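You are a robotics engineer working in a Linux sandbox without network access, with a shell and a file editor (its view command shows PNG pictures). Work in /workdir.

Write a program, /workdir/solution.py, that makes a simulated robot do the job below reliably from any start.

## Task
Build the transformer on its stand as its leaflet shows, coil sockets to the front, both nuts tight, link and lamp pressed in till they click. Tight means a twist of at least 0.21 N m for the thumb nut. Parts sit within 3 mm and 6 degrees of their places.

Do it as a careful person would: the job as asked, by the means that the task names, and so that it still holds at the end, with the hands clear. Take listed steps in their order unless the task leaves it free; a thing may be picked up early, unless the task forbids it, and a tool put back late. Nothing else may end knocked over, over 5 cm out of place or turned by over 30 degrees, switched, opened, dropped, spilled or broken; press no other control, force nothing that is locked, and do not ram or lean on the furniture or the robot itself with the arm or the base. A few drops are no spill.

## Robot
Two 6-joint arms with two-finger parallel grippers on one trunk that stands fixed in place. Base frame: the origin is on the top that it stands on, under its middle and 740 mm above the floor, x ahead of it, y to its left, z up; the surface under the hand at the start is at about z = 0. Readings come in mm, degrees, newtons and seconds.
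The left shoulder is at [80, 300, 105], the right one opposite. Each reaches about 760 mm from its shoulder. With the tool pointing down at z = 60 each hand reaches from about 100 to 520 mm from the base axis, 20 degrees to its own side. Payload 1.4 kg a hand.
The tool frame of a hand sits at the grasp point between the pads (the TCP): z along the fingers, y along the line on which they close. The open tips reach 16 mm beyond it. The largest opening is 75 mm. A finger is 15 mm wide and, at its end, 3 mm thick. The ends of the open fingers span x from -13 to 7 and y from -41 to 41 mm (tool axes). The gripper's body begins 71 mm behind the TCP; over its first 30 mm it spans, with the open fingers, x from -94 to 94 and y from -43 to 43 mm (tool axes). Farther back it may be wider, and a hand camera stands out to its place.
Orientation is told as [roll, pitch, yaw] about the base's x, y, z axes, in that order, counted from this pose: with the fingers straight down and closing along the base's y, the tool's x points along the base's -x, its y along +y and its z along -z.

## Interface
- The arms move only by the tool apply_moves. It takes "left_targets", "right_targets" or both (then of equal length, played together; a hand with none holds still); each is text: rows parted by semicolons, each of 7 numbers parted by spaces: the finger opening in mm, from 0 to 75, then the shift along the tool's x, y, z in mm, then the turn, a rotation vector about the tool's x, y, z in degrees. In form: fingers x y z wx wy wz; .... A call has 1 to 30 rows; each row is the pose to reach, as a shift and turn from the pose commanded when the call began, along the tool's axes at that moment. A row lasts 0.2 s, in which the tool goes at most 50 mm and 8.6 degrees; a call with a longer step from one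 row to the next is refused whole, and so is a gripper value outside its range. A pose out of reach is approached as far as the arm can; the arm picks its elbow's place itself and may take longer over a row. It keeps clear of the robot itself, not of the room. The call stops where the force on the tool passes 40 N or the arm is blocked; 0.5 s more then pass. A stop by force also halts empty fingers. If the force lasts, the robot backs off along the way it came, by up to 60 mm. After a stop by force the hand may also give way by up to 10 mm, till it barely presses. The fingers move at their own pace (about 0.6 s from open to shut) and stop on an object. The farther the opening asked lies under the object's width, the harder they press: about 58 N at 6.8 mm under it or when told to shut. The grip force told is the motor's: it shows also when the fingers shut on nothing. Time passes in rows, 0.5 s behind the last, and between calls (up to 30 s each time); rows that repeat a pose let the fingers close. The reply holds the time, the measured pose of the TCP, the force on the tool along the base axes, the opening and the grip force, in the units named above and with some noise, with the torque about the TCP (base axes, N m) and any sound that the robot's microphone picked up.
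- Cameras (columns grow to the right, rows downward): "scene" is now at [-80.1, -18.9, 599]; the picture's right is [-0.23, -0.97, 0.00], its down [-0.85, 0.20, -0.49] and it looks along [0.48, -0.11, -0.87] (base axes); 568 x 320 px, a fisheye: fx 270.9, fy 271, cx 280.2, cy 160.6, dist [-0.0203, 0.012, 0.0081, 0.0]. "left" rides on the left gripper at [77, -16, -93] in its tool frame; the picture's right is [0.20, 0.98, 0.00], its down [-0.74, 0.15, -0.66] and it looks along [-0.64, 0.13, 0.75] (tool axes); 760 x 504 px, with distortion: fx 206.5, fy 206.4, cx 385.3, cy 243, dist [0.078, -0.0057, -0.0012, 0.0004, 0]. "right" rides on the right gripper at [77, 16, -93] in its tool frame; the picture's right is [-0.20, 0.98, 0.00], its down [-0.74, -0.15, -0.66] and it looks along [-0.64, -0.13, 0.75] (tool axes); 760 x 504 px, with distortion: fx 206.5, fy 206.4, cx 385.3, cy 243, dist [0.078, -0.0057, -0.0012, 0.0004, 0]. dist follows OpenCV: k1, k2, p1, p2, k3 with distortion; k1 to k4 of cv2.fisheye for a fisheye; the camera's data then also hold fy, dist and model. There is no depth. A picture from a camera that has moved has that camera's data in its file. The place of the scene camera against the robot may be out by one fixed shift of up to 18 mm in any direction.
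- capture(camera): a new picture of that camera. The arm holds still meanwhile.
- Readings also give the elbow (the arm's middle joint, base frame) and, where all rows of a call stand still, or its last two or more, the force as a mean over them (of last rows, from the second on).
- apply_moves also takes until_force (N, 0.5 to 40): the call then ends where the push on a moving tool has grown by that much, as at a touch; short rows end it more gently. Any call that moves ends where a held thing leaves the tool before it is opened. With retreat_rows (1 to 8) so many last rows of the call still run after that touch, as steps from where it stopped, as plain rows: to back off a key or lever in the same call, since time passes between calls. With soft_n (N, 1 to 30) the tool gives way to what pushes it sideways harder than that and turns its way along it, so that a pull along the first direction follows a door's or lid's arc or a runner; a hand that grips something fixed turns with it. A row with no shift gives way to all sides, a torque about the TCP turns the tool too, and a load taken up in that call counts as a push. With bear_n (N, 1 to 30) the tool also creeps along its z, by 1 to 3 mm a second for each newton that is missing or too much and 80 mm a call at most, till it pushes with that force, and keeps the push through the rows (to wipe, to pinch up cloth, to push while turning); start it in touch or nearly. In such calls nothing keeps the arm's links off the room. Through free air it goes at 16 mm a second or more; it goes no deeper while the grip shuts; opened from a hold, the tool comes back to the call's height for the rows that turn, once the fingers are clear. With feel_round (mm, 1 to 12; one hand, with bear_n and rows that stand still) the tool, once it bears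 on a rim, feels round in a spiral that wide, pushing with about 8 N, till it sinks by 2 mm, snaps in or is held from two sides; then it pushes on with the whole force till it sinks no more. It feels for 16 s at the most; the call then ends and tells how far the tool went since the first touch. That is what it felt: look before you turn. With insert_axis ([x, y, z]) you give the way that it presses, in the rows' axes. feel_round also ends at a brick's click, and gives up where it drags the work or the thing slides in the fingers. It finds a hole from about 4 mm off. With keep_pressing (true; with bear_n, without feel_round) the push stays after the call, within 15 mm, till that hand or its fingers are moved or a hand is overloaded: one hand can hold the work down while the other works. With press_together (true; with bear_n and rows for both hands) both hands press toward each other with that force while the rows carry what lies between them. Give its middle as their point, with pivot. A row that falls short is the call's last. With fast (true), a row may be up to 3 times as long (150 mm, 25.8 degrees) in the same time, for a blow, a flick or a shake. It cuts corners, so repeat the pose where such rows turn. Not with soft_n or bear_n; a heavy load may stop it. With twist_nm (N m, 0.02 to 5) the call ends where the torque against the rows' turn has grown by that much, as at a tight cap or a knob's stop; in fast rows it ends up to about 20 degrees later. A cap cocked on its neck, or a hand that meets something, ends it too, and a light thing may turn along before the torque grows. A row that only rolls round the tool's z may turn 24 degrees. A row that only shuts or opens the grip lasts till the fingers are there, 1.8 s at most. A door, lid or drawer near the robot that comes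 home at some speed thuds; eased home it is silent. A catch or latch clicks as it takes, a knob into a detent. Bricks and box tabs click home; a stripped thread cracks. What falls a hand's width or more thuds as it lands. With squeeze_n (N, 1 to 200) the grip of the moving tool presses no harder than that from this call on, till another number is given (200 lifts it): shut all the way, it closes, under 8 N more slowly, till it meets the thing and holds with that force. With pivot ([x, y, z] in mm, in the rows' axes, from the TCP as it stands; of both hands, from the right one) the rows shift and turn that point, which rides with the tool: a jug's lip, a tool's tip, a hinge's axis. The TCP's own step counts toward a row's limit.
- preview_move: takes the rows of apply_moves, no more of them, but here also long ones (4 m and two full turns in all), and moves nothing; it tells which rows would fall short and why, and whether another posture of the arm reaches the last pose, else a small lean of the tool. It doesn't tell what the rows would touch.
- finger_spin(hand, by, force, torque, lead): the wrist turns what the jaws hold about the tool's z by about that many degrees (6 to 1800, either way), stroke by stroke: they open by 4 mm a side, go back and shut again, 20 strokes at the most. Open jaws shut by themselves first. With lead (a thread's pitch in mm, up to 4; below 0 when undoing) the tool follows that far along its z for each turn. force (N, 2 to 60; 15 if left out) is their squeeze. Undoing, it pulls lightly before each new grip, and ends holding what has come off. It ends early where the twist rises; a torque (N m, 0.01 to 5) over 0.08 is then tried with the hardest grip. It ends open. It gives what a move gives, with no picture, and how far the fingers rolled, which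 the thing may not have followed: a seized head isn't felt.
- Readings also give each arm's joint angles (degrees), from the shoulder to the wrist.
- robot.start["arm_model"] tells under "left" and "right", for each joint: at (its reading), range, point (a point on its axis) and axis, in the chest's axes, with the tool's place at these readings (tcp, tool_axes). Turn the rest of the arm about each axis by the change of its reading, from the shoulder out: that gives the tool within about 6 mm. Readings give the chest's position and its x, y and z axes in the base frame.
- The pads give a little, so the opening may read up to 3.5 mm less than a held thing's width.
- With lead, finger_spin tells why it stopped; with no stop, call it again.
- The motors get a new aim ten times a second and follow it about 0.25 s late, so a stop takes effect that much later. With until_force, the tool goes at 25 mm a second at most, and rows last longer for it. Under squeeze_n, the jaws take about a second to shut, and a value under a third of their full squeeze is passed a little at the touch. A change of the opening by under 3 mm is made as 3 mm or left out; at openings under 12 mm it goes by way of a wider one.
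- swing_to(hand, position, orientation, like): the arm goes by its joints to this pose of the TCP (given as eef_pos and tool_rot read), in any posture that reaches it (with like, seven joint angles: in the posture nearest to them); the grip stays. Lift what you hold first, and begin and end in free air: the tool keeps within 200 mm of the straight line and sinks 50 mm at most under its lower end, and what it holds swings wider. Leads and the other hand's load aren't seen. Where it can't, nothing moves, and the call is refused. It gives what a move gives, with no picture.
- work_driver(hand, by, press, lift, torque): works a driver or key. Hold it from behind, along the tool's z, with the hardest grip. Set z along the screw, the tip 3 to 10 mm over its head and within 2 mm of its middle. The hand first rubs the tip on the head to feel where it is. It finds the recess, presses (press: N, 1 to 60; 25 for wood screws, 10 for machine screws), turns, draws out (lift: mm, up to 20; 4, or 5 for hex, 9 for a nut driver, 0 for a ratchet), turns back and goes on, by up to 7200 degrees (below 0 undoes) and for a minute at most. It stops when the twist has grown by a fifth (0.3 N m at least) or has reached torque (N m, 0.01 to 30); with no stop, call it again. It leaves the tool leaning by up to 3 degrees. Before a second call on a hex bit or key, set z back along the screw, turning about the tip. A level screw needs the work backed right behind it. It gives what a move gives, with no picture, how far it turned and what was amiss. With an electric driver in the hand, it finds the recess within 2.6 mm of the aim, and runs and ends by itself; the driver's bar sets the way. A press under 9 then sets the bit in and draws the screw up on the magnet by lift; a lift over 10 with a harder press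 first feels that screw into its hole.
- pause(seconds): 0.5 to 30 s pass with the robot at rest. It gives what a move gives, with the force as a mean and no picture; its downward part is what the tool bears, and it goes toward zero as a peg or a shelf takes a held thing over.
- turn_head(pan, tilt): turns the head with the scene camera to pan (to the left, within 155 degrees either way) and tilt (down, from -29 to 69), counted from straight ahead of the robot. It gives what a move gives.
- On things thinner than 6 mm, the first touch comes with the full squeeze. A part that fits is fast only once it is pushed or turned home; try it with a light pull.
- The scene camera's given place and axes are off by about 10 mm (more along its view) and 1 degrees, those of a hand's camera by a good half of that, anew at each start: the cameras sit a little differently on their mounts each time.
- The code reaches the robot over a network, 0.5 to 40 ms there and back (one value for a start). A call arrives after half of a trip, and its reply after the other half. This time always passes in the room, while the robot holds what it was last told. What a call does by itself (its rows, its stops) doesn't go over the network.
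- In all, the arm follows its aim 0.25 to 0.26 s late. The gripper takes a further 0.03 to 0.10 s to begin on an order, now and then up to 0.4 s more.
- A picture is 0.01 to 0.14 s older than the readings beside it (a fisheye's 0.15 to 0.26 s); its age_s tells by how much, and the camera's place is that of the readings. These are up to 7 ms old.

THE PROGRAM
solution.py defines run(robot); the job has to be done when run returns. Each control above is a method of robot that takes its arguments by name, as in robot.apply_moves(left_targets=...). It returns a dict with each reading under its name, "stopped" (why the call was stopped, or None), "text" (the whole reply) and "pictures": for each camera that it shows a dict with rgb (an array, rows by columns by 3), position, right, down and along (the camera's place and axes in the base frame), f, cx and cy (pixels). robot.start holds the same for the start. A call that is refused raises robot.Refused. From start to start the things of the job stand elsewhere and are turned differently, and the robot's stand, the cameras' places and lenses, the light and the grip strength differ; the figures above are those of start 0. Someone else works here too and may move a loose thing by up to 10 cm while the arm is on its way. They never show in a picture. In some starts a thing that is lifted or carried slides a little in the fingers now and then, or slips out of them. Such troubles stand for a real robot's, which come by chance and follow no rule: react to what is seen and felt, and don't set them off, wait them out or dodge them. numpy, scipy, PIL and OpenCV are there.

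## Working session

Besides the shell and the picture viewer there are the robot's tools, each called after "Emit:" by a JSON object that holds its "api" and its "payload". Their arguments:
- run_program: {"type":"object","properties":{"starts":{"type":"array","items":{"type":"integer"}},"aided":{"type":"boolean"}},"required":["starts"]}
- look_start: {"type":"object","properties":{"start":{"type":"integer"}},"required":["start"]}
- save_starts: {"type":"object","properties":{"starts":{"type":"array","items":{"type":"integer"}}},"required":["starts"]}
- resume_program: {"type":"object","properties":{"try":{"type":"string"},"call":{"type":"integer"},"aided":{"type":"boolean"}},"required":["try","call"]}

Start 0 reads:
clock: 0.0
left_eef_pos: [395.5, 296.4, 117.8]
left_tool_rot: [-0.3, 1.2, 0.1]
left_contact_force: [0.3, -0.3, 0.7]
left_ft_torque: [-0.02, 0.02, 0.03]
left_width: 75.0
left_grip_force: 0.0
left_joint angles: [0.4, 25.3, 0.0, 75.4, 80.5, 89.7, 0.5]
left_elbow: [193.1, 299.1, 344.1]
right_eef_pos: [397.5, -295.8, 120.6]
right_tool_rot: [0.3, 1.6, 0.1]
right_contact_force: [0.2, 1.1, 0.3]
right_ft_torque: [0.01, 0.0, -0.01]
right_width: 75.0
right_grip_force: 0.1
right_joint angles: [0.5, 26.2, 0.0, 73.6, 81.9, 89.7, 0.4]
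right_elbow: [197.1, -299.1, 342.1]
chest position: [-0.0, 0.1, 105.1]
chest axes: [[1.0, 0.0, 0.0], [0.0, 1.0, 0.0], [0.0, 0.0, 1.0]]
head pan, tilt: [-13.3, 60.7]
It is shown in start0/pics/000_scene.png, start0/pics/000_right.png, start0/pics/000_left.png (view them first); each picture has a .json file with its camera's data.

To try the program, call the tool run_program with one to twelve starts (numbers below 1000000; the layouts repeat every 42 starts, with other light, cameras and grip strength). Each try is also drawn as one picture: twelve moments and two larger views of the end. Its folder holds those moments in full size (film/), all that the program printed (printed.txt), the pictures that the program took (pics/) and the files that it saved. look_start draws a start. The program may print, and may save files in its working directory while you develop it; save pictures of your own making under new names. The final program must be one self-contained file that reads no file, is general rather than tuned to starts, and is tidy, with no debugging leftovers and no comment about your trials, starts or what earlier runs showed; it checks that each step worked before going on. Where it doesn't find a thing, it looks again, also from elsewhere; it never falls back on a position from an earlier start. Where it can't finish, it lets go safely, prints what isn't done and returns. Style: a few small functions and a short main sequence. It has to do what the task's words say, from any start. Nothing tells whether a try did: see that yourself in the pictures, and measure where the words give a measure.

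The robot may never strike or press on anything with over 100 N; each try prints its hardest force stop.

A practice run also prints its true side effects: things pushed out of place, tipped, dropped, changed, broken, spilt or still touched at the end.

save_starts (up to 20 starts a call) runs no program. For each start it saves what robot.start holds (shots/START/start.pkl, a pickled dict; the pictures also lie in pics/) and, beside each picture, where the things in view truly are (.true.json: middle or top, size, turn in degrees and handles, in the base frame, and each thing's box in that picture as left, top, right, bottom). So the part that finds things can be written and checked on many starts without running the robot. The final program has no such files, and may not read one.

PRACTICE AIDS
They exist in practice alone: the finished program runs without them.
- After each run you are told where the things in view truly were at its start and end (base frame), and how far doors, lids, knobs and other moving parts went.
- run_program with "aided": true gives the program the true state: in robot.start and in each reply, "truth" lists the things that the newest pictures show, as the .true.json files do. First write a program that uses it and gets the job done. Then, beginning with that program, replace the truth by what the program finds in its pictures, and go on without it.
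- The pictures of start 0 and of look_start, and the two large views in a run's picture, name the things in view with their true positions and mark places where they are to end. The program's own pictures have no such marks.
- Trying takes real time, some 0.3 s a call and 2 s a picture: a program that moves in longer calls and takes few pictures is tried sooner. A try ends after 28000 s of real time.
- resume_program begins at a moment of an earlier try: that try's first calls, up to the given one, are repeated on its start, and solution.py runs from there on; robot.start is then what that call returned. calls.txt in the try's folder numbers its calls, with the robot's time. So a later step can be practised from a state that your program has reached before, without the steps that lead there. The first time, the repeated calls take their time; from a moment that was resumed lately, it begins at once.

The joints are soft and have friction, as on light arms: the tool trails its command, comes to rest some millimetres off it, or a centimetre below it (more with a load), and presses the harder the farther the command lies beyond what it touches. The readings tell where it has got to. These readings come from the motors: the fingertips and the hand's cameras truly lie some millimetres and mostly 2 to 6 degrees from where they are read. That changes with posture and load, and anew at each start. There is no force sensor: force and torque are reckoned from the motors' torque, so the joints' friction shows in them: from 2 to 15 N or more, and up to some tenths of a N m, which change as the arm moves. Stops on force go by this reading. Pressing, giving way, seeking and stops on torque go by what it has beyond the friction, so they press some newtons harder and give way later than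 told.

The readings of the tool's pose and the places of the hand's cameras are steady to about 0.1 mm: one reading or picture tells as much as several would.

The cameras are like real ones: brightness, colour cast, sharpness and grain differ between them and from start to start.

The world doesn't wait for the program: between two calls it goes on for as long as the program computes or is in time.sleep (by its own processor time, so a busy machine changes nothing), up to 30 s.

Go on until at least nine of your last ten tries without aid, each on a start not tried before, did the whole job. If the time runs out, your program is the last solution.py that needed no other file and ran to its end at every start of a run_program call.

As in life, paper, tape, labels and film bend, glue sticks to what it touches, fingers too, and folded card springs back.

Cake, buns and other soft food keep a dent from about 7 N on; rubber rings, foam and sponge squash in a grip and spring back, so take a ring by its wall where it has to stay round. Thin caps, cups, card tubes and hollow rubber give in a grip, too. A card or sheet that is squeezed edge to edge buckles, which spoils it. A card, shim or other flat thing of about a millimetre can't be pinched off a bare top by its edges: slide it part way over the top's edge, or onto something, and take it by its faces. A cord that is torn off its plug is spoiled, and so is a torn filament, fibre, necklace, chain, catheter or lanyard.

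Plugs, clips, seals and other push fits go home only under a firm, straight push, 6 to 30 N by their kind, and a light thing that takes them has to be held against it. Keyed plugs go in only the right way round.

```bash
cd /workdir; ls -laR . | head -50; cat start0/pics/*.json; nproc; free -g; python3 -V
```

```text
.:
total 16
drwxr-xr-x  4 agent agent 4096 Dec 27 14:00 .
drwxr-xr-x 22 root  root  4096 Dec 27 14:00 ..
drwxr-xr-x  2 agent agent 4096 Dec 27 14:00 pics
drwxr-xr-x  3 agent agent 4096 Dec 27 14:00 start0

./pics:
total 8
drwxr-xr-x 2 agent agent 4096 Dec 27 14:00 .
drwxr-xr-x 4 agent agent 4096 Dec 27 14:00 ..

./start0:
total 12
drwxr-xr-x 3 agent agent 4096 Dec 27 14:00 .
drwxr-xr-x 4 agent agent 4096 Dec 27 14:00 ..
drwxr-xr-x 2 agent agent 4096 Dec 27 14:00 pics

./start0/pics:
total 1224
drwxr-xr-x 2 agent agent   4096 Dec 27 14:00 .
drwxr-xr-x 3 agent agent   4096 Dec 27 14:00 ..
-rw-r--r-- 1 agent agent    274 Jan  1  1970 000_left.json
-rw-r--r-- 1 agent agent 416464 Jan  1  1970 000_left.png
-rw-r--r-- 1 agent agent    275 Jan  1  1970 000_right.json
-rw-r--r-- 1 agent agent 487978 Jan  1  1970 000_right.png
-rw-r--r-- 1 agent agent    265 Jan  1  1970 000_scene.json
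-rw-r--r-- 1 agent agent 321868 Jan  1  1970 000_scene.png
{"position": [319.5, 281.8, 212.6], "right": [-0.2042, 0.9789, -0.0003], "down": [0.7512, 0.1569, 0.6412], "along": [0.6277, 0.1307, -0.7674], "f": 206.5, "cx": 385.3, "cy": 243.0, "fy": 206.4, "dist": [0.078, -0.0057, -0.0012, 0.0004, 0], "model": "radial", "age_s": 0.099}{"position": [323.1, -279.9, 215.1], "right": [0.201, 0.9795, -0.0007], "down": [0.7562, -0.1548, 0.6357], "along": [0.6226, -0.1283, -0.7719], "f": 206.5, "cx": 385.3, "cy": 243.0, "fy": 206.4, "dist": [0.078, -0.0057, -0.0012, 0.0004, 0], "model": "radial", "age_s": 0.103}{"position": [-80.1, -18.9, 599.0], "right": [-0.2307, -0.973, 0.0], "down": [-0.8482, 0.2011, -0.49], "along": [0.4768, -0.1131, -0.8717], "f": 270.9, "cx": 280.2, "cy": 160.6, "fy": 271.0, "dist": [-0.0203, 0.012, 0.0081, 0.0], "model": "fisheye", "age_s": 0.188}2
               total        used        free      shared  buff/cache   available
Mem:               3           0           3           0           0           3
Swap:              0           0           0
Python 3.13.15
```

View /workdir/start0/pics/000_scene.png

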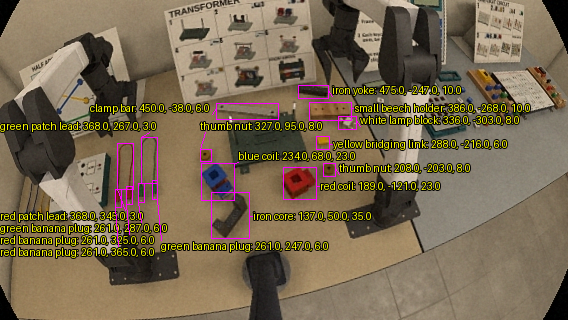

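View /workdir/start0/pics/000_right.png

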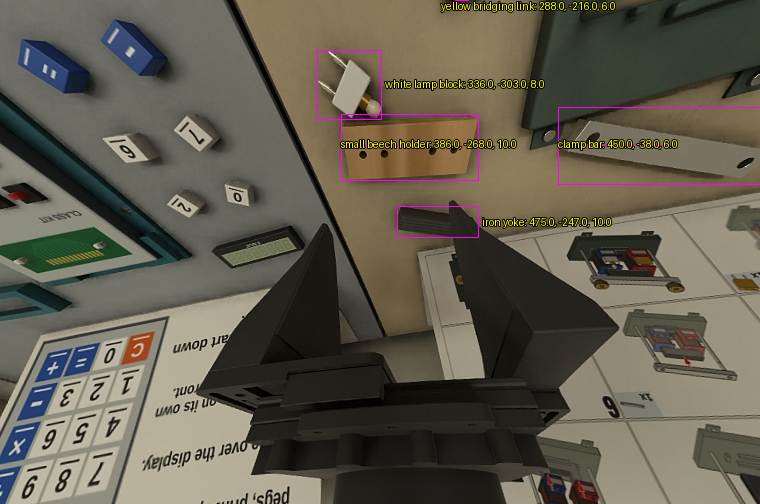

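View /workdir/start0/pics/000_left.png

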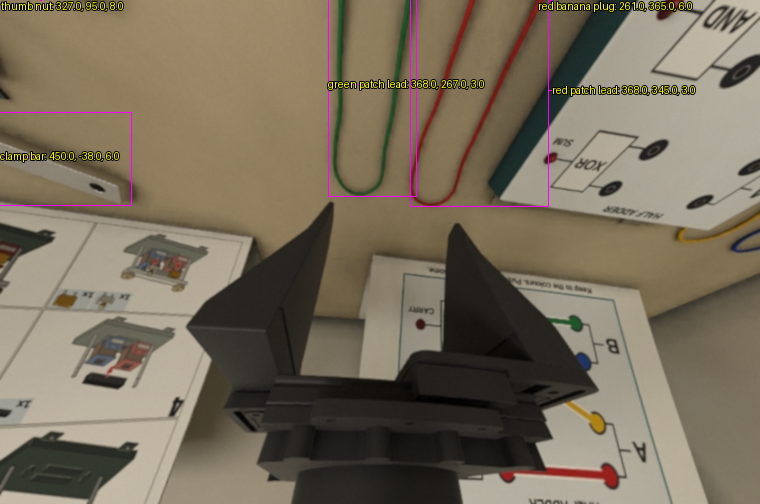

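Emit:
{"api": "save_starts", "payload": {"starts": [0,1,2,3,4,5,6,7,8,9,10,11,12,13,14,15,16,17,18,19]}}

```text
shots/0: start.pkl, pics/000_scene.true.json, pics/000_right.true.json, pics/000_left.true.json
shots/1: start.pkl, pics/000_scene.true.json, pics/000_right.true.json, pics/000_left.true.json
shots/2: start.pkl, pics/000_scene.true.json, pics/000_right.true.json, pics/000_left.true.json
shots/3: start.pkl, pics/000_scene.true.json, pics/000_right.true.json, pics/000_left.true.json
shots/4: start.pkl, pics/000_scene.true.json, pics/000_right.true.json, pics/000_left.true.json
shots/5: start.pkl, pics/000_scene.true.json, pics/000_right.true.json, pics/000_left.true.json
shots/6: start.pkl, pics/000_scene.true.json, pics/000_right.true.json, pics/000_left.true.json
shots/7: start.pkl, pics/000_scene.true.json, pics/000_right.true.json, pics/000_left.true.json
shots/8: start.pkl, pics/000_scene.true.json, pics/000_right.true.json, pics/000_left.true.json
shots/9: start.pkl, pics/000_scene.true.json, pics/000_right.true.json, pics/000_left.true.json
shots/10: start.pkl, pics/000_scene.true.json, pics/000_right.true.json, pics/000_left.true.json
shots/11: start.pkl, pics/000_scene.true.json, pics/000_right.true.json, pics/000_left.true.json
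shots/12: start.pkl, pics/000_scene.true.json, pics/000_right.true.json, pics/000_left.true.json
shots/13: start.pkl, pics/000_scene.true.json, pics/000_right.true.json, pics/000_left.true.json
shots/14: start.pkl, pics/000_scene.true.json, pics/000_right.true.json, pics/000_left.true.json
shots/15: start.pkl, pics/000_scene.true.json, pics/000_right.true.json, pics/000_left.true.json
shots/16: start.pkl, pics/000_scene.true.json, pics/000_right.true.json, pics/000_left.true.json
shots/17: start.pkl, pics/000_scene.true.json, pics/000_right.true.json, pics/000_left.true.json
shots/18: start.pkl, pics/000_scene.true.json, pics/000_right.true.json, pics/000_left.true.json
shots/19: start.pkl, pics/000_scene.true.json, pics/000_right.true.json, pics/000_left.true.json
```

Emit:
{"api": "look_start", "payload": {"start": 1}}

```text
clock: 0.0
left_eef_pos: [397.4, 295.7, 119.3]
left_tool_rot: [-0.3, 0.7, 0.1]
left_contact_force: [-0.1, 0.1, -1.1]
left_ft_torque: [0.01, 0.0, 0.01]
left_width: 74.9
left_grip_force: 0.0
left_joint angles: [0.5, 25.3, 0.0, 75.0, 80.4, 89.7, 0.6]
left_elbow: [193.1, 298.9, 344.0]
right_eef_pos: [188.5, -627.8, 118.4]
right_tool_rot: [-0.4, 0.1, -0.3]
right_contact_force: [-0.3, -0.7, 0.2]
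right_ft_torque: [-0.02, 0.01, -0.02]
right_width: 74.9
right_grip_force: 0.0
right_joint angles: [-62.1, 21.6, 0.0, 80.3, 77.8, 90.3, -61.8]
right_elbow: [115.0, -403.9, 349.9]
chest position: [0.1, 0.2, 105.0]
chest axes: [[1.0, 0.0, 0.0], [0.0, 1.0, 0.0], [0.0, 0.0, 1.0]]
head pan, tilt: [-12.0, 68.8]
pictures: runs/002_start1/pics/000_scene.png, runs/002_start1/pics/000_right.png, runs/002_start1/pics/000_left.png
```

```bash
cd /workdir; ls shots/0 shots/0/pics; cat shots/0/pics/000_scene.true.json; echo; python3 -c "
import pickle
d=pickle.load(open('shots/0/start.pkl','rb'))
for k,v in d.items():
    if k=='pictures':
        for c,p in v.items(): print(c,{a:(b if a!='rgb' else b.shape) for a,b in p.items()})
    else: print(k,repr(v))
"; pip list 2>/dev/null
```

```text
shots/0:
pics
start.pkl

shots/0/pics:
000_left.json
000_left.png
000_left.true.json
000_right.json
000_right.png
000_right.true.json
000_scene.json
000_scene.png
000_scene.true.json
{"time_s": 0.0, "things": [{"name": "iron core", "centre": [137.0, 50.0, 35.0], "size": [90.0, 20.0, 70.0], "yaw": -46.0, "tilt": 0, "foot_top_z": [0.0, 70.0], "box": [211, 192, 249, 238]}, {"name": "red coil", "centre": [189.0, -121.0, 23.0], "size": [48.0, 69.0, 46.0], "yaw": 16.0, "tilt": 0, "foot_top_z": [0.0, 46.0], "box": [283, 167, 316, 199]}, {"name": "blue coil", "centre": [234.0, 68.0, 23.0], "size": [48.0, 69.0, 46.0], "yaw": -63.0, "tilt": 0, "foot_top_z": [0.0, 46.0], "box": [201, 163, 234, 200]}, {"name": "iron yoke", "centre": [475.0, -247.0, 10.0], "size": [90.0, 20.0, 20.0], "yaw": -114.0, "tilt": 0, "foot_top_z": [0.0, 20.0], "box": [298, 85, 328, 98]}, {"name": "clamp bar", "centre": [450.0, -38.0, 6.0], "size": [180.0, 24.0, 12.0], "yaw": 66.0, "tilt": 0, "foot_top_z": [0.0, 12.0], "box": [216, 103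, 278, 119]}, {"name": "thumb nut", "centre": [327.0, 95.0, 8.0], "size": [30.0, 30.0, 15.0], "yaw": -104.0, "tilt": 0, "foot_top_z": [0.0, 15.0], "box": [200, 149, 211, 161]}, {"name": "thumb nut", "centre": [208.0, -203.0, 8.0], "size": [30.0, 30.0, 15.0], "yaw": -85.0, "tilt": 0, "foot_top_z": [0.0, 15.0], "box": [323, 163, 335, 176]}, {"name": "yellow bridging link", "centre": [288.0, -216.0, 6.0], "size": [30.0, 12.0, 36.0], "yaw": 86.0, "tilt": 90, "foot_top_z": [0.0, 12.0], "box": [316, 136, 329, 149]}, {"name": "white lamp block", "centre": [336.0, -303.0, 8.0], "size": [30.0, 16.0, 50.0], "yaw": 133.0, "tilt": 90, "foot_top_z": [0.0, 16.0], "box": [338, 116, 356, 129]}, {"name": "small beech holder", "centre": [386.0, -268.0, 10.0], "size": [112.0, 44.0, 20.0], "yaw": -101.0, "tilt": 0, "foot_top_z": [0.0, 20.0], "box": [309, 102, 351, 120]}, {"name": "green patch lead", "centre": [368.0, 267.0, 3.0], "corners": [[287.0, 287.0, 6.0], [287.0, 247.0, 6.0], [435.0, 252.0, 2.0], [436.0, 282.0, 2.0]], "top_z": 6.0, "box": [141, 137, 157, 183]}, {"name": "red patch lead", "centre": [368.0, 345.0, 3.0], "corners": [[287.0, 365.0, 6.0], [287.0, 325.0, 6.0], [433.0, 331.0, 2.0], [434.0, 365.0, 2.0]], "top_z": 6.0, "box": [117, 143, 133, 189]}, {"name": "green banana plug", "centre": [261.0, 287.0, 6.0], "size": [12.0, 12.0, 50.0], "yaw": -90.0, "tilt": 90, "foot_top_z": [0.0, 12.0], "box": [138, 183, 144, 202]}, {"name": "red banana plug", "centre": [261.0, 325.0, 6.0], "size": [12.0, 12.0, 50.0], "yaw": -90.0, "tilt": 90, "foot_top_z": [0.0, 12.0], "box": [126, 186, 132, 204]}, {"name": "green banana plug", "centre": [261.0, 247.0, 6.0], "size": [12.0, 12.0, 50.0], "yaw": -90.0, "tilt": 90, "foot_top_z": [0.0, 12.0], "box": [152, 180, 157, 199]}, {"name": "red banana plug",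 "centre": [261.0, 365.0, 6.0], "size": [12.0, 12.0, 50.0], "yaw": -90.0, "tilt": 90, "foot_top_z": [0.0, 12.0], "box": [115, 189, 121, 207]}]}
stopped None
text 'clock: 0.0\nleft_eef_pos: [395.5, 296.4, 117.8]\nleft_tool_rot: [-0.3, 1.2, 0.1]\nleft_contact_force: [0.3, -0.3, 0.7]\nleft_ft_torque: [-0.02, 0.02, 0.03]\nleft_width: 75.0\nleft_grip_force: 0.0\nleft_joint angles: [0.4, 25.3, 0.0, 75.4, 80.5, 89.7, 0.5]\nleft_elbow: [193.1, 299.1, 344.1]\nright_eef_pos: [397.5, -295.8, 120.6]\nright_tool_rot: [0.3, 1.6, 0.1]\nright_contact_force: [0.2, 1.1, 0.3]\nright_ft_torque: [0.01, 0.0, -0.01]\nright_width: 75.0\nright_grip_force: 0.1\nright_joint angles: [0.5, 26.2, 0.0, 73.6, 81.9, 89.7, 0.4]\nright_elbow: [197.1, -299.1, 342.1]\nchest position: [-0.0, 0.1, 105.1]\nchest axes: [[1.0, 0.0, 0.0], [0.0, 1.0, 0.0], [0.0, 0.0, 1.0]]\nhead pan, tilt: [-13.3, 60.7]'
clock 0.0
left_eef_pos [395.5, 296.4, 117.8]
left_tool_rot [-0.3, 1.2, 0.1]
left_contact_force [0.3, -0.3, 0.7]
left_ft_torque [-0.02, 0.02, 0.03]
left_width 75.0
left_grip_force 0.0
left_joint angles [0.4, 25.3, 0.0, 75.4, 80.5, 89.7, 0.5]
left_elbow [193.1, 299.1, 344.1]
right_eef_pos [397.5, -295.8, 120.6]
right_tool_rot [0.3, 1.6, 0.1]
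right_contact_force [0.2, 1.1, 0.3]
right_ft_torque [0.01, 0.0, -0.01]
right_width 75.0
right_grip_force 0.1
right_joint angles [0.5, 26.2, 0.0, 73.6, 81.9, 89.7, 0.4]
right_elbow [197.1, -299.1, 342.1]
chest position [-0.0, 0.1, 105.1]
chest axes [[1.0, 0.0, 0.0], [0.0, 1.0, 0.0], [0.0, 0.0, 1.0]]
head pan, tilt [-13.3, 60.7]
scene {'position': array([-80.1, -18.9, 599. ]), 'right': array([-0.2307, -0.973 ,  0.    ]), 'down': array([-0.8482,  0.2011, -0.49  ]), 'along': array([ 0.4768, -0.1131, -0.8717]), 'f': 270.9, 'cx': 280.2, 'cy': 160.6, 'fy': 271.0, 'dist': array([-0.0203,  0.012 ,  0.0081,  0.    ]), 'model': 'fisheye', 'age_s': 0.188, 'rgb': (320, 568, 3)}
right {'position': array([ 323.1, -279.9,  215.1]), 'right': array([ 2.010e-01,  9.795e-01, -7.000e-04]), 'down': array([ 0.7562, -0.1548,  0.6357]), 'along': array([ 0.6226, -0.1283, -0.7719]), 'f': 206.5, 'cx': 385.3, 'cy': 243.0, 'fy': 206.4, 'dist': array([ 0.078 , -0.0057, -0.0012,  0.0004,  0.    ]), 'model': 'radial', 'age_s': 0.103, 'rgb': (504, 760, 3)}
left {'position': array([319.5, 281.8, 212.6]), 'right': array([-2.042e-01,  9.789e-01, -3.000e-04]), 'down': array([0.7512, 0.1569, 0.6412]), 'along': array([ 0.6277,  0.1307, -0.7674]), 'f': 206.5, 'cx': 385.3, 'cy': 243.0, 'fy': 206.4, 'dist': array([ 0.078 , -0.0057, -0.0012,  0.0004,  0.    ]), 'model': 'radial', 'age_s': 0.099, 'rgb': (504, 760, 3)}
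arm_model {'left': {'at': [0.42, 25.29, 0.0, 75.43, 80.51, 89.72, 0.47], 'range': [[-148.0, 173.0], [-88.0, 118.0], [0.0, 0.0], [2.0, 175.0], [-88.0, 88.0], [2.0, 178.0], [-118.0, 118.0]], 'point': [[60.0, 300.0, -40.9], [80.0, 299.8, 0.0], [80.0, 299.8, 0.0], [192.8, 299.0, 238.7], [444.7, 297.2, 252.1], [482.6, 296.9, 177.3], [442.3, 297.0, 142.8]], 'axis': [[0.0, 0.0, -1.0], [0.0073, 1.0, 0.0], [0.0, 0.0, 0.0], [0.0073, 1.0, 0.0], [0.0073, 1.0, 0.0], [0.9997, -0.0073, -0.0214], [0.0215, 0.0048, 0.9998]], 'slides': [False, False, False, False, False, False, False], 'tcp': [395.5, 296.4, 12.8], 'tool_axes': [[-0.9998, -0.001, 0.0215], [-0.0011, 1.0, -0.0048], [-0.0215, -0.0048, -0.9998]]}, 'right': {'at': [0.5, 26.2, 0.0, 73.55, 81.87, 89.74, 0.4], 'range': [[-148.0, 173.0], [-88.0, 118.0], [0.0, 0.0], [2.0, 175.0], [-88.0, 88.0], [2.0, 178.0], [-118.0, 118.0]], 'point': [[60.0, -300.0, -40.9], [80.0, -299.8, 0.0], [80.0, -299.8, 0.0], [196.5, -298.8, 236.9], [448.1, -296.6, 254.6], [485.5, -296.3, 179.5], [445.1, -296.5, 145.3]], 'axis': [[0.0, 0.0, 1.0], [-0.0087, 1.0, 0.0], [0.0, 0.0, 0.0], [-0.0087, 1.0, 0.0], [-0.0087, 1.0, 0.0], [-0.9996, -0.0087, 0.0282], [-0.0282, 0.0043, -0.9996]], 'slides': [False, False, False, False, False, False, False], 'tcp': [397.4, -296.0, 15.6], 'tool_axes': [[-0.9996, -0.0018, 0.0282], [-0.0016, 1.0, 0.0044], [-0.0282, 0.0043, -0.9996]]}}
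```

Emit:
{"api": "save_starts", "payload": {"starts": [20,21,22,23,24,25,26,27,28,29,30,31,32,33,34,35,36,37,38,39]}}

```text
shots/20: start.pkl, pics/000_scene.true.json, pics/000_right.true.json, pics/000_left.true.json
shots/21: start.pkl, pics/000_scene.true.json, pics/000_right.true.json, pics/000_left.true.json
shots/22: start.pkl, pics/000_scene.true.json, pics/000_right.true.json, pics/000_left.true.json
shots/23: start.pkl, pics/000_scene.true.json, pics/000_right.true.json, pics/000_left.true.json
shots/24: start.pkl, pics/000_scene.true.json, pics/000_right.true.json, pics/000_left.true.json
shots/25: start.pkl, pics/000_scene.true.json, pics/000_right.true.json, pics/000_left.true.json
shots/26: start.pkl, pics/000_scene.true.json, pics/000_right.true.json, pics/000_left.true.json
shots/27: start.pkl, pics/000_scene.true.json, pics/000_right.true.json, pics/000_left.true.json
shots/28: start.pkl, pics/000_scene.true.json, pics/000_right.true.json, pics/000_left.true.json
shots/29: start.pkl, pics/000_scene.true.json, pics/000_right.true.json, pics/000_left.true.json
shots/30: start.pkl, pics/000_scene.true.json, pics/000_right.true.json, pics/000_left.true.json
shots/31: start.pkl, pics/000_scene.true.json, pics/000_right.true.json, pics/000_left.true.json
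shots/32: start.pkl, pics/000_scene.true.json, pics/000_right.true.json, pics/000_left.true.json
shots/33: start.pkl, pics/000_scene.true.json, pics/000_right.true.json, pics/000_left.true.json
shots/34: start.pkl, pics/000_scene.true.json, pics/000_right.true.json, pics/000_left.true.json
shots/35: start.pkl, pics/000_scene.true.json, pics/000_right.true.json, pics/000_left.true.json
shots/36: start.pkl, pics/000_scene.true.json, pics/000_right.true.json, pics/000_left.true.json
shots/37: start.pkl, pics/000_scene.true.json, pics/000_right.true.json, pics/000_left.true.json
shots/38: start.pkl, pics/000_scene.true.json, pics/000_right.true.json, pics/000_left.true.json
shots/39: start.pkl, pics/000_scene.true.json, pics/000_right.true.json, pics/000_left.true.json
```

Emit:
{"api": "save_starts", "payload": {"starts": [40,41]}}

```text
shots/40: start.pkl, pics/000_scene.true.json, pics/000_right.true.json, pics/000_left.true.json
shots/41: start.pkl, pics/000_scene.true.json, pics/000_right.true.json, pics/000_left.true.json
```

```bash
cd /workdir; python3 -c "
import pickle,json
import numpy as np,cv2,scipy,PIL
print(np.__version__,cv2.__version__,scipy.__version__,PIL.__version__)
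ims=[]
for s in range(42):
    d=pickle.load(open(f'shots/{s}/start.pkl','rb'))
    ims.append(d['pictures']['scene']['rgb'])
    t=json.load(open(f'shots/{s}/pics/000_scene.true.json'))['things']
    print(s,d['left_eef_pos'],d['right_eef_pos'],d['head pan, tilt'])
    print('   ',[(x['name'].split()[-2][:3]+x['name'].split()[-1][:4],[int(v) for v in x['centre']],int(x.get('yaw',0)),x.get('tilt')) for x in t if 'banana' not in x['name'] and 'lead' not in x['name']])
for k in range(0,42,6):
    g=np.vstack([np.hstack(ims[k+i:k+i+2]) for i in (0,2,4)])
    cv2.imwrite(f'pics/sheet{k}.png',cv2.resize(g[...,::-1],None,fx=1.5,fy=1.5,interpolation=cv2.INTER_CUBIC))
"; which gcc g++ cc; python3 -c "import torch" ; python3 -c "import sklearn"; python3 -c "import matplotlib"; python3 -c "import numba"; python3 -c "import mujoco"
```

```text
2.3.5 4.12.0 1.16.1 12.3.0
0 [395.5, 296.4, 117.8] [397.5, -295.8, 120.6] [-13.3, 60.7]
    [('irocore', [137, 50, 35], -46, 0), ('redcoil', [189, -121, 23], 16, 0), ('blucoil', [234, 68, 23], -63, 0), ('iroyoke', [475, -247, 10], -114, 0), ('clabar', [450, -38, 6], 66, 0), ('thunut', [327, 95, 8], -104, 0), ('thunut', [208, -203, 8], -85, 0), ('brilink', [288, -216, 6], 86, 90), ('lambloc', [336, -303, 8], 133, 90), ('beehold', [386, -268, 10], -101, 0)]
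1 [397.4, 295.7, 119.3] [188.5, -627.8, 118.4] [-12.0, 68.8]
    [('irocore', [422, -47, 35], 163, 0), ('redcoil', [202, -414, 23], 124, 0), ('blucoil', [257, -107, 23], -132, 0), ('iroyoke', [418, -553, 10], 5, 0), ('clabar', [469, -228, 6], -94, 0), ('thunut', [341, -116, 8], 93, 0), ('thunut', [202, -498, 8], 52, 0), ('brilink', [309, -431, 24], -86, 0), ('lambloc', [213, -301, 8], 60, 90), ('fivkeyc', [235, -641, 7], -114, 0), ('thrkeyc', [234, -694, 7], -67, 0), ('minkeyc', [288, -638, 7], -70, 0), ('equkeyc', [288, -696, 7], -62, 0), ('sevkeyc', [337, -638, 7], -69, 0), ('sixkeyc', [338, -696, 7], -94, 0)]
2 [395.9, 296.0, 115.2] [397.4, -296.0, 120.7] [-11.9, 59.1]
    [('irocore', [451, 102, 35], -25, 0), ('redcoil', [199, -239, 23], 58, 0), ('blucoil', [267, 134, 23], -42, 0), ('iroyoke', [457, -235, 10], -78, 0), ('clabar', [478, -71, 6], -107, 0), ('thunut', [346, 166, 8], 147, 0), ('thunut', [274, -314, 8], -160, 0), ('brilink', [381, -217, 24], -85, 0), ('lambloc', [172, -100, 8], 158, 90), ('beehold', [384, -248, 10], -85, 0)]
3 [395.5, 296.2, 117.2] [397.0, -295.5, 121.3] [5.8, 43.9]
    [('irocore', [375, 36, 35], 0, 0), ('redcoil', [224, -233, 23], -77, 0), ('blucoil', [187, 96, 23], 138, 0), ('iroyoke', [386, -363, 10], -175, 0), ('clabar', [469, -207, 6], 116, 0), ('thunut', [482, 62, 8], 64, 0), ('thunut', [224, -306, 8], 132, 0), ('brilink', [334, -197, 6], -15, 90), ('lambloc', [179, -158, 8], 176, 90), ('beehold', [372, -259, 10], -89, 0)]
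4 [397.0, 296.0, 107.0] [397.3, -296.4, 120.5] [8.4, 52.0]
    [('irocore', [453, 78, 35], -42, 0), ('redcoil', [248, -181, 23], 59, 0), ('blucoil', [149, 40, 23], -91, 0), ('iroyoke', [138, -171, 10], -76, 0), ('clabar', [471, -73, 6], -89, 0), ('thunut', [296, 129, 8], 90, 0), ('thunut', [289, -317, 8], 21, 0), ('brilink', [410, -218, 24], -88, 0), ('lambloc', [411, -324, 8], -88, 90), ('beehold', [411, -249, 10], -88, 0)]
5 [395.2, 295.6, 115.0] [397.7, -296.0, 120.5] [-16.8, 52.4]
    [('irocore', [359, 177, 35], -86, 0), ('redcoil', [178, -118, 23], -60, 0), ('blucoil', [247, 72, 23], -75, 0), ('iroyoke', [527, -309, 10], -16, 0), ('clabar', [460, -163, 6], -106, 0), ('thunut', [470, -18, 8], 28, 0), ('thunut', [173, -214, 8], -139, 0), ('brilink', [352, -232, 24], -88, 0), ('lambloc', [215, -356, 8], 123, 90), ('beehold', [353, -263, 10], -88, 0)]
6 [398.2, 296.0, 120.8] [396.8, -295.8, 120.8] [-35.1, 68.8]
    [('irocore', [393, -17, 35], 65, 0), ('blucoil', [162, -142, 23], -85, 0), ('iroyoke', [473, -459, 10], 57, 0), ('clabar', [474, -294, 6], -100, 0), ('thunut', [474, -146, 8], 54, 0), ('thunut', [121, -476, 8], 61, 0), ('brilink', [387, -418, 24], -94, 0), ('lambloc', [175, -528, 8], 0, 90), ('beehold', [385, -449, 10], -94, 0), ('traleaf', [621, -243, 133], -89, 0), ('addchar', [629, 310, 133], -90, 0)]
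7 [396.2, 296.2, 115.8] [397.8, -296.1, 120.9] [-42.0, 60.0]
    [('irocore', [342, 5, 35], 9, 0), ('redcoil', [232, -425, 23], -76, 0), ('blucoil', [236, -90, 23], -137, 0), ('iroyoke', [463, -460, 10], 120, 0), ('clabar', [476, -302, 6], 75, 0), ('thunut', [380, -131, 8], 124, 0), ('thunut', [176, -506, 8], 129, 0), ('brilink', [317, -416, 6], 143, 90), ('lambloc', [238, -348, 10], -179, 90), ('beehold', [380, -455, 10], -90, 0), ('addchar', [629, 310, 133], -90, 0), ('traleaf', [628, -230, 133], -90, 0)]
8 [398.0, 296.2, 117.2] [396.3, -295.5, 120.7] [9.5, 68.8]
    [('irocore', [435, 109, 35], -68, 0), ('redcoil', [253, -240, 23], -111, 0), ('blucoil', [160, 17, 23], -89, 0), ('iroyoke', [443, -294, 10], 77, 0), ('clabar', [472, -77, 6], -84, 0), ('thunut', [350, 144, 8], 86, 0), ('thunut', [314, -324, 8], 169, 0), ('brilink', [330, -238, 6], -155, 90), ('lambloc', [86, -89, 8], -58, 90), ('beehold', [380, -255, 10], -90, 0), ('zerkeyc', [391, -441, 7], -120, 0)]
9 [399.1, 297.8, 120.1] [397.9, -295.8, 120.2] [-14.6, 59.7]
    [('irocore', [468, 156, 35], -146, 0), ('redcoil', [182, -148, 23], -86, 0), ('blucoil', [276, 135, 23], 76, 0), ('iroyoke', [483, -339, 10], -171, 0), ('clabar', [452, -137, 6], -87, 0), ('thunut', [383, 70, 8], 57, 0), ('thunut', [226, -278, 8], 81, 0), ('brilink', [286, -225, 6], 84, 90), ('lambloc', [315, -306, 8], -17, 90), ('beehold', [380, -255, 10], -90, 0), ('zerkeyc', [391, -441, 7], -120, 0)]
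10 [397.5, 295.8, 115.3] [189.3, -628.5, 118.4] [-39.1, 68.8]
    [('irocore', [390, -20, 35], 153, 0), ('redcoil', [294, -424, 23], -83, 0), ('blucoil', [136, -166, 23], -3, 0), ('iroyoke', [151, -456, 10], 152, 0), ('clabar', [467, -411, 6], 68, 0), ('thunut', [418, -104, 8], -159, 0), ('thunut', [290, -506, 8], 121, 0), ('brilink', [380, -425, 24], -97, 0), ('lambloc', [341, -106, 8], 56, 90), ('fivkeyc', [235, -641, 7], -114, 0), ('thrkeyc', [234, -694, 7], -67, 0), ('minkeyc', [288, -638, 7], -70, 0), ('equkeyc', [288, -696, 7], -62, 0), ('sevkeyc', [337, -638, 7], -69, 0), ('sixkeyc', [338, -696, 7], -94, 0)]
11 [396.7, 296.2, 115.3] [397.1, -296.1, 120.7] [5.5, 49.3]
    [('irocore', [350, 127, 35], 65, 0), ('redcoil', [165, -262, 23], -44, 0), ('blucoil', [140, 5, 23], -102, 0), ('iroyoke', [412, -294, 10], -136, 0), ('clabar', [63, -110, 6], -12, 0), ('thunut', [430, -83, 8], -17, 0), ('thunut', [220, -346, 8], 10, 0), ('brilink', [308, -302, 24], -85, 0), ('lambloc', [371, -9, 8], -166, 90), ('beehold', [311, -333, 10], -85, 0), ('zerkeyc', [341, -491, 7], -120, 0)]
12 [398.5, 295.8, 113.9] [397.3, -295.8, 120.2] [-8.3, 68.8]
    [('irocore', [162, -93, 35], 153, 0), ('redcoil', [208, -245, 23], -103, 0), ('blucoil', [279, 84, 23], -146, 0), ('iroyoke', [463, -322, 10], 42, 0), ('clabar', [469, -154, 6], 115, 0), ('thunut', [383, 34, 8], 26, 0), ('thunut', [305, -340, 8], 134, 0), ('brilink', [309, -267, 6], -169, 90), ('lambloc', [459, 31, 8], 170, 90), ('beehold', [380, -305, 10], -90, 0)]
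13 [396.1, 295.8, 115.5] [397.6, -295.6, 120.7] [8.3, 68.8]
    [('irocore', [459, 187, 35], -15, 0), ('redcoil', [162, -214, 23], -77, 0), ('blucoil', [160, -2, 23], -143, 0), ('iroyoke', [466, -251, 10], 140, 0), ('clabar', [463, -68, 6], 75, 0), ('thunut', [277, 129, 8], -116, 0), ('thunut', [303, -328, 8], 94, 0), ('brilink', [325, -267, 6], -127, 90), ('lambloc', [474, -329, 8], -118, 90), ('beehold', [380, -255, 10], -90, 0)]
14 [396.8, 296.1, 108.0] [398.1, -295.9, 122.6] [-17.3, 53.0]
    [('irocore', [186, -105, 35], 92, 0), ('redcoil', [272, -341, 23], -77, 0), ('blucoil', [237, -7, 23], -64, 0), ('iroyoke', [475, -344, 10], -134, 0), ('clabar', [452, -122, 6], 117, 0), ('thunut', [386, 12, 8], 12, 0), ('thunut', [256, -410, 8], -71, 0), ('brilink', [367, -347, 24], -98, 0), ('beehold', [363, -377, 10], -98, 0), ('addchar', [629, 410, 133], -90, 0)]
15 [397.1, 295.4, 115.6] [397.4, -295.3, 120.7] [-9.3, 60.0]
    [('irocore', [468, 166, 35], 14, 0), ('redcoil', [188, -233, 23], -56, 0), ('blucoil', [209, 92, 23], -97, 0), ('iroyoke', [440, 73, 10], 157, 0), ('clabar', [461, -91, 6], -90, 0), ('thunut', [280, 166, 8], 111, 0), ('thunut', [271, -246, 8], 42, 0), ('brilink', [433, -247, 24], -102, 0), ('lambloc', [413, -76, 8], 4, 90), ('beehold', [426, -277, 10], -102, 0)]
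16 [395.7, 296.0, 115.8] [397.5, -296.1, 120.5] [-4.2, 53.5]
    [('irocore', [476, 199, 35], 104, 0), ('redcoil', [225, -205, 23], -72, 0), ('blucoil', [135, -17, 23], 160, 0), ('iroyoke', [478, -271, 10], -85, 0), ('clabar', [449, 12, 6], -60, 0), ('thunut', [274, 167, 8], -115, 0), ('thunut', [252, -300, 8], -54, 0), ('brilink', [313, -288, 6], 112, 90), ('lambloc', [548, -331, 8], 13, 90), ('beehold', [380, -255, 10], -90, 0), ('zerkeyc', [391, -441, 7], -120, 0)]
17 [396.3, 296.4, 112.4] [398.1, -295.3, 119.8] [-12.8, 57.1]
    [('irocore', [344, 198, 35], 132, 0), ('redcoil', [311, -229, 23], 9, 0), ('blucoil', [207, 107, 23], -90, 0), ('iroyoke', [473, -234, 10], 145, 0), ('clabar', [473, -80, 6], -80, 0), ('thunut', [324, 74, 8], -7, 0), ('thunut', [172, -234, 8], 37, 0), ('brilink', [381, -220, 24], -92, 0), ('lambloc', [144, -1, 8], 68, 90), ('beehold', [380, -251, 10], -92, 0)]
18 [397.6, 295.9, 105.2] [397.7, -296.0, 120.3] [0.6, 61.7]
    [('irocore', [423, 78, 35], -20, 0), ('redcoil', [188, -270, 23], -83, 0), ('blucoil', [282, 39, 23], -59, 0), ('iroyoke', [184, -172, 10], 56, 0), ('clabar', [483, -264, 6], -80, 0), ('thunut', [375, 13, 8], -67, 0), ('brilink', [299, -376, 6], -19, 90), ('lambloc', [390, -281, 8], 92, 90), ('beehold', [380, -355, 10], -90, 0), ('addchar', [629, 410, 133], -90, 0)]
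19 [396.5, 296.0, 115.7] [396.0, -295.8, 121.7] [-17.1, 53.9]
    [('irocore', [475, 88, 35], -174, 0), ('redcoil', [224, -292, 23], -103, 0), ('blucoil', [212, -42, 23], -34, 0), ('iroyoke', [451, -456, 10], 32, 0), ('clabar', [471, -212, 6], -77, 0), ('thunut', [420, -5, 8], 124, 0), ('brilink', [362, -312, 24], -81, 0), ('lambloc', [105, -130, 8], 39, 90), ('beehold', [367, -343, 10], -81, 0), ('traleaf', [619, -222, 133], -89, 0)]
20 [395.7, 296.3, 115.0] [397.1, -295.9, 120.7] [-22.0, 68.8]
    [('irocore', [392, 171, 35], -86, 0), ('redcoil', [202, -190, 23], -70, 0), ('blucoil', [303, 140, 23], -117, 0), ('iroyoke', [189, -94, 10], -100, 0), ('clabar', [461, 23, 6], -103, 0), ('thunut', [286, 69, 8], 95, 0), ('thunut', [126, -203, 8], 98, 0), ('brilink', [314, -250, 6], -157, 90), ('lambloc', [389, -365, 8], 165, 90), ('beehold', [380, -255, 10], -90, 0)]
21 [394.0, 296.2, 117.5] [395.9, -296.8, 123.0] [-30.6, 51.1]
    [('irocore', [105, 7, 35], -60, 0), ('redcoil', [262, -239, 23], -91, 0), ('blucoil', [195, 39, 23], 10, 0), ('iroyoke', [471, -342, 10], 179, 0), ('clabar', [472, -150, 6], 92, 0), ('thunut', [308, 132, 8], 17, 0), ('thunut', [284, -299, 8], 84, 0), ('brilink', [332, -219, 6], -178, 90), ('lambloc', [182, -196, 8], 84, 90), ('beehold', [380, -255, 10], -90, 0)]
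22 [397.9, 295.2, 114.4] [396.8, -296.0, 121.3] [-35.6, 48.8]
    [('irocore', [471, -18, 35], 40, 0), ('redcoil', [244, -241, 23], -96, 0), ('blucoil', [211, 119, 23], -41, 0), ('iroyoke', [503, -306, 10], -154, 0), ('clabar', [457, -166, 6], -104, 0), ('thunut', [415, 61, 8], -168, 0), ('thunut', [158, -245, 8], 60, 0), ('brilink', [323, -214, 6], -89, 90), ('lambloc', [130, -66, 8], -173, 90), ('beehold', [361, -258, 10], -99, 0), ('zerkeyc', [391, -441, 7], -120, 0)]
23 [398.1, 295.2, 114.0] [399.8, -296.3, 127.1] [-27.0, 68.8]
    [('irocore', [247, 174, 35], -171, 0), ('redcoil', [285, -214, 23], -91, 0), ('blucoil', [240, 75, 23], -173, 0), ('iroyoke', [484, -285, 10], -72, 0), ('clabar', [456, 109, 6], -58, 0), ('thunut', [476, -39, 8], 78, 0), ('thunut', [192, -193, 8], 45, 0), ('brilink', [413, -243, 24], -103, 0), ('lambloc', [167, 37, 8], 86, 90), ('beehold', [406, -273, 10], -103, 0)]
24 [397.0, 295.7, 116.6] [395.8, -295.6, 122.2] [10.5, 68.8]
    [('irocore', [371, 197, 35], 20, 0), ('redcoil', [260, -215, 23], -50, 0), ('blucoil', [270, 115, 23], 166, 0), ('iroyoke', [459, -264, 10], 92, 0), ('clabar', [143, -9, 6], 59, 0), ('thunut', [423, 72, 8], 75, 0), ('thunut', [267, -291, 8], 83, 0), ('brilink', [354, -255, 24], -98, 0), ('lambloc', [454, -117, 8], 136, 90), ('beehold', [349, -286, 10], -98, 0)]
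25 [396.5, 295.5, 114.1] [398.0, -296.5, 120.6] [-3.3, 55.7]
    [('irocore', [428, 186, 35], 175, 0), ('redcoil', [289, -218, 23], 30, 0), ('blucoil', [164, -17, 23], 145, 0), ('iroyoke', [379, -363, 10], 46, 0), ('clabar', [448, 5, 6], 107, 0), ('thunut', [320, 112, 8], -34, 0), ('thunut', [251, -298, 8], 123, 0), ('brilink', [443, -222, 24], -66, 0), ('lambloc', [162, -145, 8], -114, 90), ('beehold', [455, -250, 10], -66, 0)]
26 [396.7, 296.1, 118.2] [397.1, -296.0, 120.9] [-9.6, 46.1]
    [('irocore', [179, -141, 35], 70, 0), ('redcoil', [241, -330, 23], -88, 0), ('blucoil', [237, 36, 23], 7, 0), ('iroyoke', [459, -433, 10], 52, 0), ('clabar', [455, -125, 6], -75, 0), ('thunut', [409, 71, 8], 165, 0), ('thunut', [259, -390, 8], -163, 0), ('brilink', [317, -306, 6], -68, 90), ('lambloc', [314, -407, 8], -142, 90), ('beehold', [380, -355, 10], -90, 0)]
27 [396.5, 295.7, 115.5] [397.4, -296.1, 120.4] [22.0, 50.5]
    [('irocore', [242, 175, 35], 126, 0), ('redcoil', [184, -86, 23], -122, 0), ('blucoil', [250, 78, 23], -113, 0), ('iroyoke', [471, -249, 10], 82, 0), ('clabar', [444, 61, 6], -61, 0), ('thunut', [340, 85, 8], 113, 0), ('thunut', [134, -186, 8], 151, 0), ('brilink', [388, -230, 24], -75, 0), ('lambloc', [452, -149, 8], 169, 90), ('beehold', [396, -260, 10], -75, 0), ('zerkeyc', [391, -441, 7], -120, 0)]
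28 [397.4, 295.7, 115.1] [398.1, -295.6, 120.5] [-29.7, 68.8]
    [('irocore', [286, 175, 35], 179, 0), ('redcoil', [253, -214, 23], -101, 0), ('blucoil', [198, 95, 23], -71, 0), ('iroyoke', [311, -304, 10], -70, 0), ('clabar', [464, 111, 6], -87, 0), ('thunut', [467, -20, 8], 63, 0), ('thunut', [243, -286, 8], -15, 0), ('brilink', [481, -199, 24], -89, 0), ('lambloc', [147, -100, 8], 42, 90), ('beehold', [481, -230, 10], -89, 0), ('zerkeyc', [391, -441, 7], -120, 0)]
29 [397.9, 295.8, 114.5] [397.3, -295.7, 120.7] [-6.2, 38.4]
    [('irocore', [292, 150, 35], 166, 0), ('redcoil', [270, -260, 23], 76, 0), ('blucoil', [288, 66, 23], -160, 0), ('iroyoke', [419, -402, 10], 0, 0), ('clabar', [455, -177, 6], -73, 0), ('thunut', [400, 79, 8], -171, 0), ('thunut', [294, -337, 8], -73, 0), ('brilink', [366, -280, 24], -86, 0), ('lambloc', [188, -195, 8], 143, 90), ('beehold', [369, -311, 10], -86, 0)]
30 [395.7, 296.3, 115.3] [396.8, -296.3, 121.1] [-25.9, 44.2]
    [('irocore', [481, 179, 35], 99, 0), ('redcoil', [197, -268, 23], -51, 0), ('blucoil', [172, -59, 23], -100, 0), ('iroyoke', [473, -341, 10], -70, 0), ('clabar', [483, -123, 6], 73, 0), ('thunut', [411, 56, 8], -11, 0), ('thunut', [252, -347, 8], 107, 0), ('brilink', [361, -286, 24], -84, 0), ('lambloc', [153, -142, 8], -48, 90), ('beehold', [365, -317, 10], -84, 0)]
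31 [397.5, 296.2, 115.7] [396.7, -295.6, 121.8] [-28.3, 59.1]
    [('irocore', [268, 191, 35], -4, 0), ('redcoil', [198, -208, 23], 57, 0), ('blucoil', [166, 12, 23], -133, 0), ('iroyoke', [316, -354, 10], -101, 0), ('clabar', [471, -72, 6], -90, 0), ('thunut', [467, 51, 8], -100, 0), ('thunut', [292, -197, 8], 92, 0), ('brilink', [418, -215, 24], -88, 0), ('lambloc', [413, -346, 8], -17, 90), ('beehold', [419, -246, 10], -88, 0)]
32 [396.3, 296.4, 114.9] [397.3, -296.1, 120.8] [-20.4, 43.2]
    [('irocore', [411, 144, 35], 47, 0), ('redcoil', [216, -198, 23], 77, 0), ('blucoil', [187, 41, 23], -73, 0), ('iroyoke', [474, -317, 10], 116, 0), ('clabar', [493, 36, 6], -91, 0), ('thunut', [326, 180, 8], 81, 0), ('thunut', [302, -209, 8], -52, 0), ('brilink', [380, -224, 24], -90, 0), ('lambloc', [463, -209, 8], -59, 90), ('beehold', [380, -255, 10], -90, 0)]
33 [396.2, 296.1, 118.7] [395.9, -295.9, 124.1] [-17.4, 62.3]
    [('irocore', [367, 165, 35], -139, 0), ('redcoil', [178, -182, 23], -98, 0), ('blucoil', [274, 117, 23], -82, 0), ('iroyoke', [465, -267, 10], 117, 0), ('clabar', [169, 5, 6], 96, 0), ('thunut', [476, 22, 8], -84, 0), ('thunut', [360, -263, 8], 32, 0), ('brilink', [223, -252, 6], -175, 90), ('lambloc', [252, -58, 8], 148, 90), ('beehold', [260, -247, 10], -85, 0)]
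34 [396.1, 295.6, 115.2] [398.5, -295.3, 120.3] [-12.4, 68.8]
    [('irocore', [420, 162, 35], 53, 0), ('redcoil', [298, -226, 23], -49, 0), ('blucoil', [184, -12, 23], -63, 0), ('iroyoke', [462, -283, 10], -59, 0), ('clabar', [486, -62, 6], -91, 0), ('thunut', [406, 79, 8], 87, 0), ('thunut', [283, -318, 8], -108, 0), ('brilink', [381, -240, 24], -86, 0), ('lambloc', [177, -111, 8], 60, 90), ('beehold', [383, -271, 10], -86, 0)]
35 [393.1, 295.9, 115.5] [397.6, -295.7, 120.8] [-26.8, 43.3]
    [('irocore', [163, 12, 35], -31, 0), ('redcoil', [219, -241, 23], -98, 0), ('blucoil', [221, 127, 23], -89, 0), ('iroyoke', [457, -343, 10], 121, 0), ('clabar', [462, -52, 6], -95, 0), ('thunut', [412, 126, 8], 9, 0), ('thunut', [301, -288, 8], -90, 0), ('brilink', [382, -234, 24], -104, 0), ('lambloc', [342, -181, 8], -90, 90), ('beehold', [375, -264, 10], -104, 0)]
36 [394.9, 296.1, 115.6] [187.6, -628.2, 118.8] [-43.4, 43.0]
    [('irocore', [414, -4, 35], -175, 0), ('redcoil', [187, -333, 23], -77, 0), ('blucoil', [257, -53, 23], 84, 0), ('iroyoke', [474, -418, 10], -140, 0), ('clabar', [473, -188, 6], -100, 0), ('thunut', [357, -123, 8], 96, 0), ('thunut', [279, -455, 8], 153, 0), ('brilink', [348, -440, 24], -77, 0), ('lambloc', [95, -445, 8], -151, 90), ('fivkeyc', [235, -641, 7], -114, 0), ('thrkeyc', [234, -694, 7], -67, 0), ('minkeyc', [288, -638, 7], -70, 0), ('equkeyc', [288, -696, 7], -62, 0), ('sevkeyc', [337, -638, 7], -69, 0), ('sixkeyc', [338, -696, 7], -94, 0)]
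37 [393.8, 296.3, 115.6] [398.2, -295.7, 120.5] [-25.3, 54.9]
    [('irocore', [223, 170, 35], -14, 0), ('redcoil', [193, -224, 23], -87, 0), ('blucoil', [231, 55, 23], -65, 0), ('iroyoke', [164, -86, 10], 17, 0), ('clabar', [469, -44, 6], -92, 0), ('thunut', [335, 163, 8], -120, 0), ('thunut', [278, -307, 8], 117, 0), ('brilink', [365, -228, 24], -100, 0), ('lambloc', [447, -296, 8], -38, 90), ('beehold', [359, -258, 10], -100, 0)]
38 [397.6, 295.4, 107.3] [397.0, -295.9, 120.6] [13.5, 68.8]
    [('irocore', [431, 143, 35], -59, 0), ('redcoil', [300, -213, 23], -82, 0), ('blucoil', [247, 115, 23], -62, 0), ('iroyoke', [433, -352, 10], 11, 0), ('clabar', [456, -23, 6], -73, 0), ('thunut', [343, 123, 8], 128, 0), ('thunut', [215, -219, 8], 117, 0), ('brilink', [430, -206, 24], -88, 0), ('lambloc', [119, -44, 8], -168, 90), ('beehold', [431, -237, 10], -88, 0)]
39 [397.6, 296.1, 117.5] [395.7, -296.1, 123.4] [-22.2, 49.1]
    [('irocore', [440, 197, 35], 88, 0), ('redcoil', [179, -210, 23], -106, 0), ('blucoil', [174, 38, 23], 118, 0), ('iroyoke', [463, -288, 10], -83, 0), ('clabar', [466, 43, 6], -97, 0), ('thunut', [379, 95, 8], 58, 0), ('thunut', [259, -234, 8], -175, 0), ('brilink', [364, -253, 24], -94, 0), ('lambloc', [212, -128, 8], -30, 90), ('beehold', [362, -284, 10], -94, 0), ('zerkeyc', [391, -441, 7], -120, 0)]
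40 [395.9, 296.2, 114.7] [397.3, -295.9, 120.8] [-32.9, 67.1]
    [('irocore', [146, -188, 35], -64, 0), ('redcoil', [173, -331, 23], -103, 0), ('blucoil', [262, 43, 23], -95, 0), ('iroyoke', [455, -346, 10], 56, 0), ('clabar', [223, -136, 6], -81, 0), ('thunut', [452, 48, 8], -169, 0), ('thunut', [295, -362, 8], -133, 0), ('brilink', [358, -328, 24], -80, 0), ('lambloc', [449, -43, 8], -166, 90), ('beehold', [363, -358, 10], -80, 0)]
41 [395.7, 295.9, 114.5] [397.9, -296.1, 120.2] [20.6, 48.8]
    [('irocore', [290, 192, 35], 24, 0), ('redcoil', [211, -195, 23], -90, 0), ('blucoil', [266, 110, 23], -82, 0), ('iroyoke', [497, -313, 10], -27, 0), ('clabar', [454, -20, 6], -80, 0), ('thunut', [360, 112, 8], 91, 0), ('thunut', [319, -322, 8], 98, 0), ('brilink', [314, -241, 6], 169, 90), ('lambloc', [228, -97, 8], -24, 90), ('beehold', [380, -255, 10], -90, 0)]which: no gcc in (/usr/local/sbin:/usr/local/bin:/usr/sbin:/usr/bin:/sbin:/bin)
which: no g++ in (/usr/local/sbin:/usr/local/bin:/usr/sbin:/usr/bin:/sbin:/bin)
which: no cc in (/usr/local/sbin:/usr/local/bin:/usr/sbin:/usr/bin:/sbin:/bin)
Traceback (most recent call last):
  File "<string>", line 1, in <module>
    import torch
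ModuleNotFoundError: No module named 'torch'
Traceback (most recent call last):
  File "<string>", line 1, in <module>
    import sklearn
ModuleNotFoundError: No module named 'sklearn'
Traceback (most recent call last):
  File "<string>", line 1, in <module>
    import matplotlib
ModuleNotFoundError: No module named 'matplotlib'
Traceback (most recent call last):
  File "<string>", line 1, in <module>
    import numba
ModuleNotFoundError: No module named 'numba'
```

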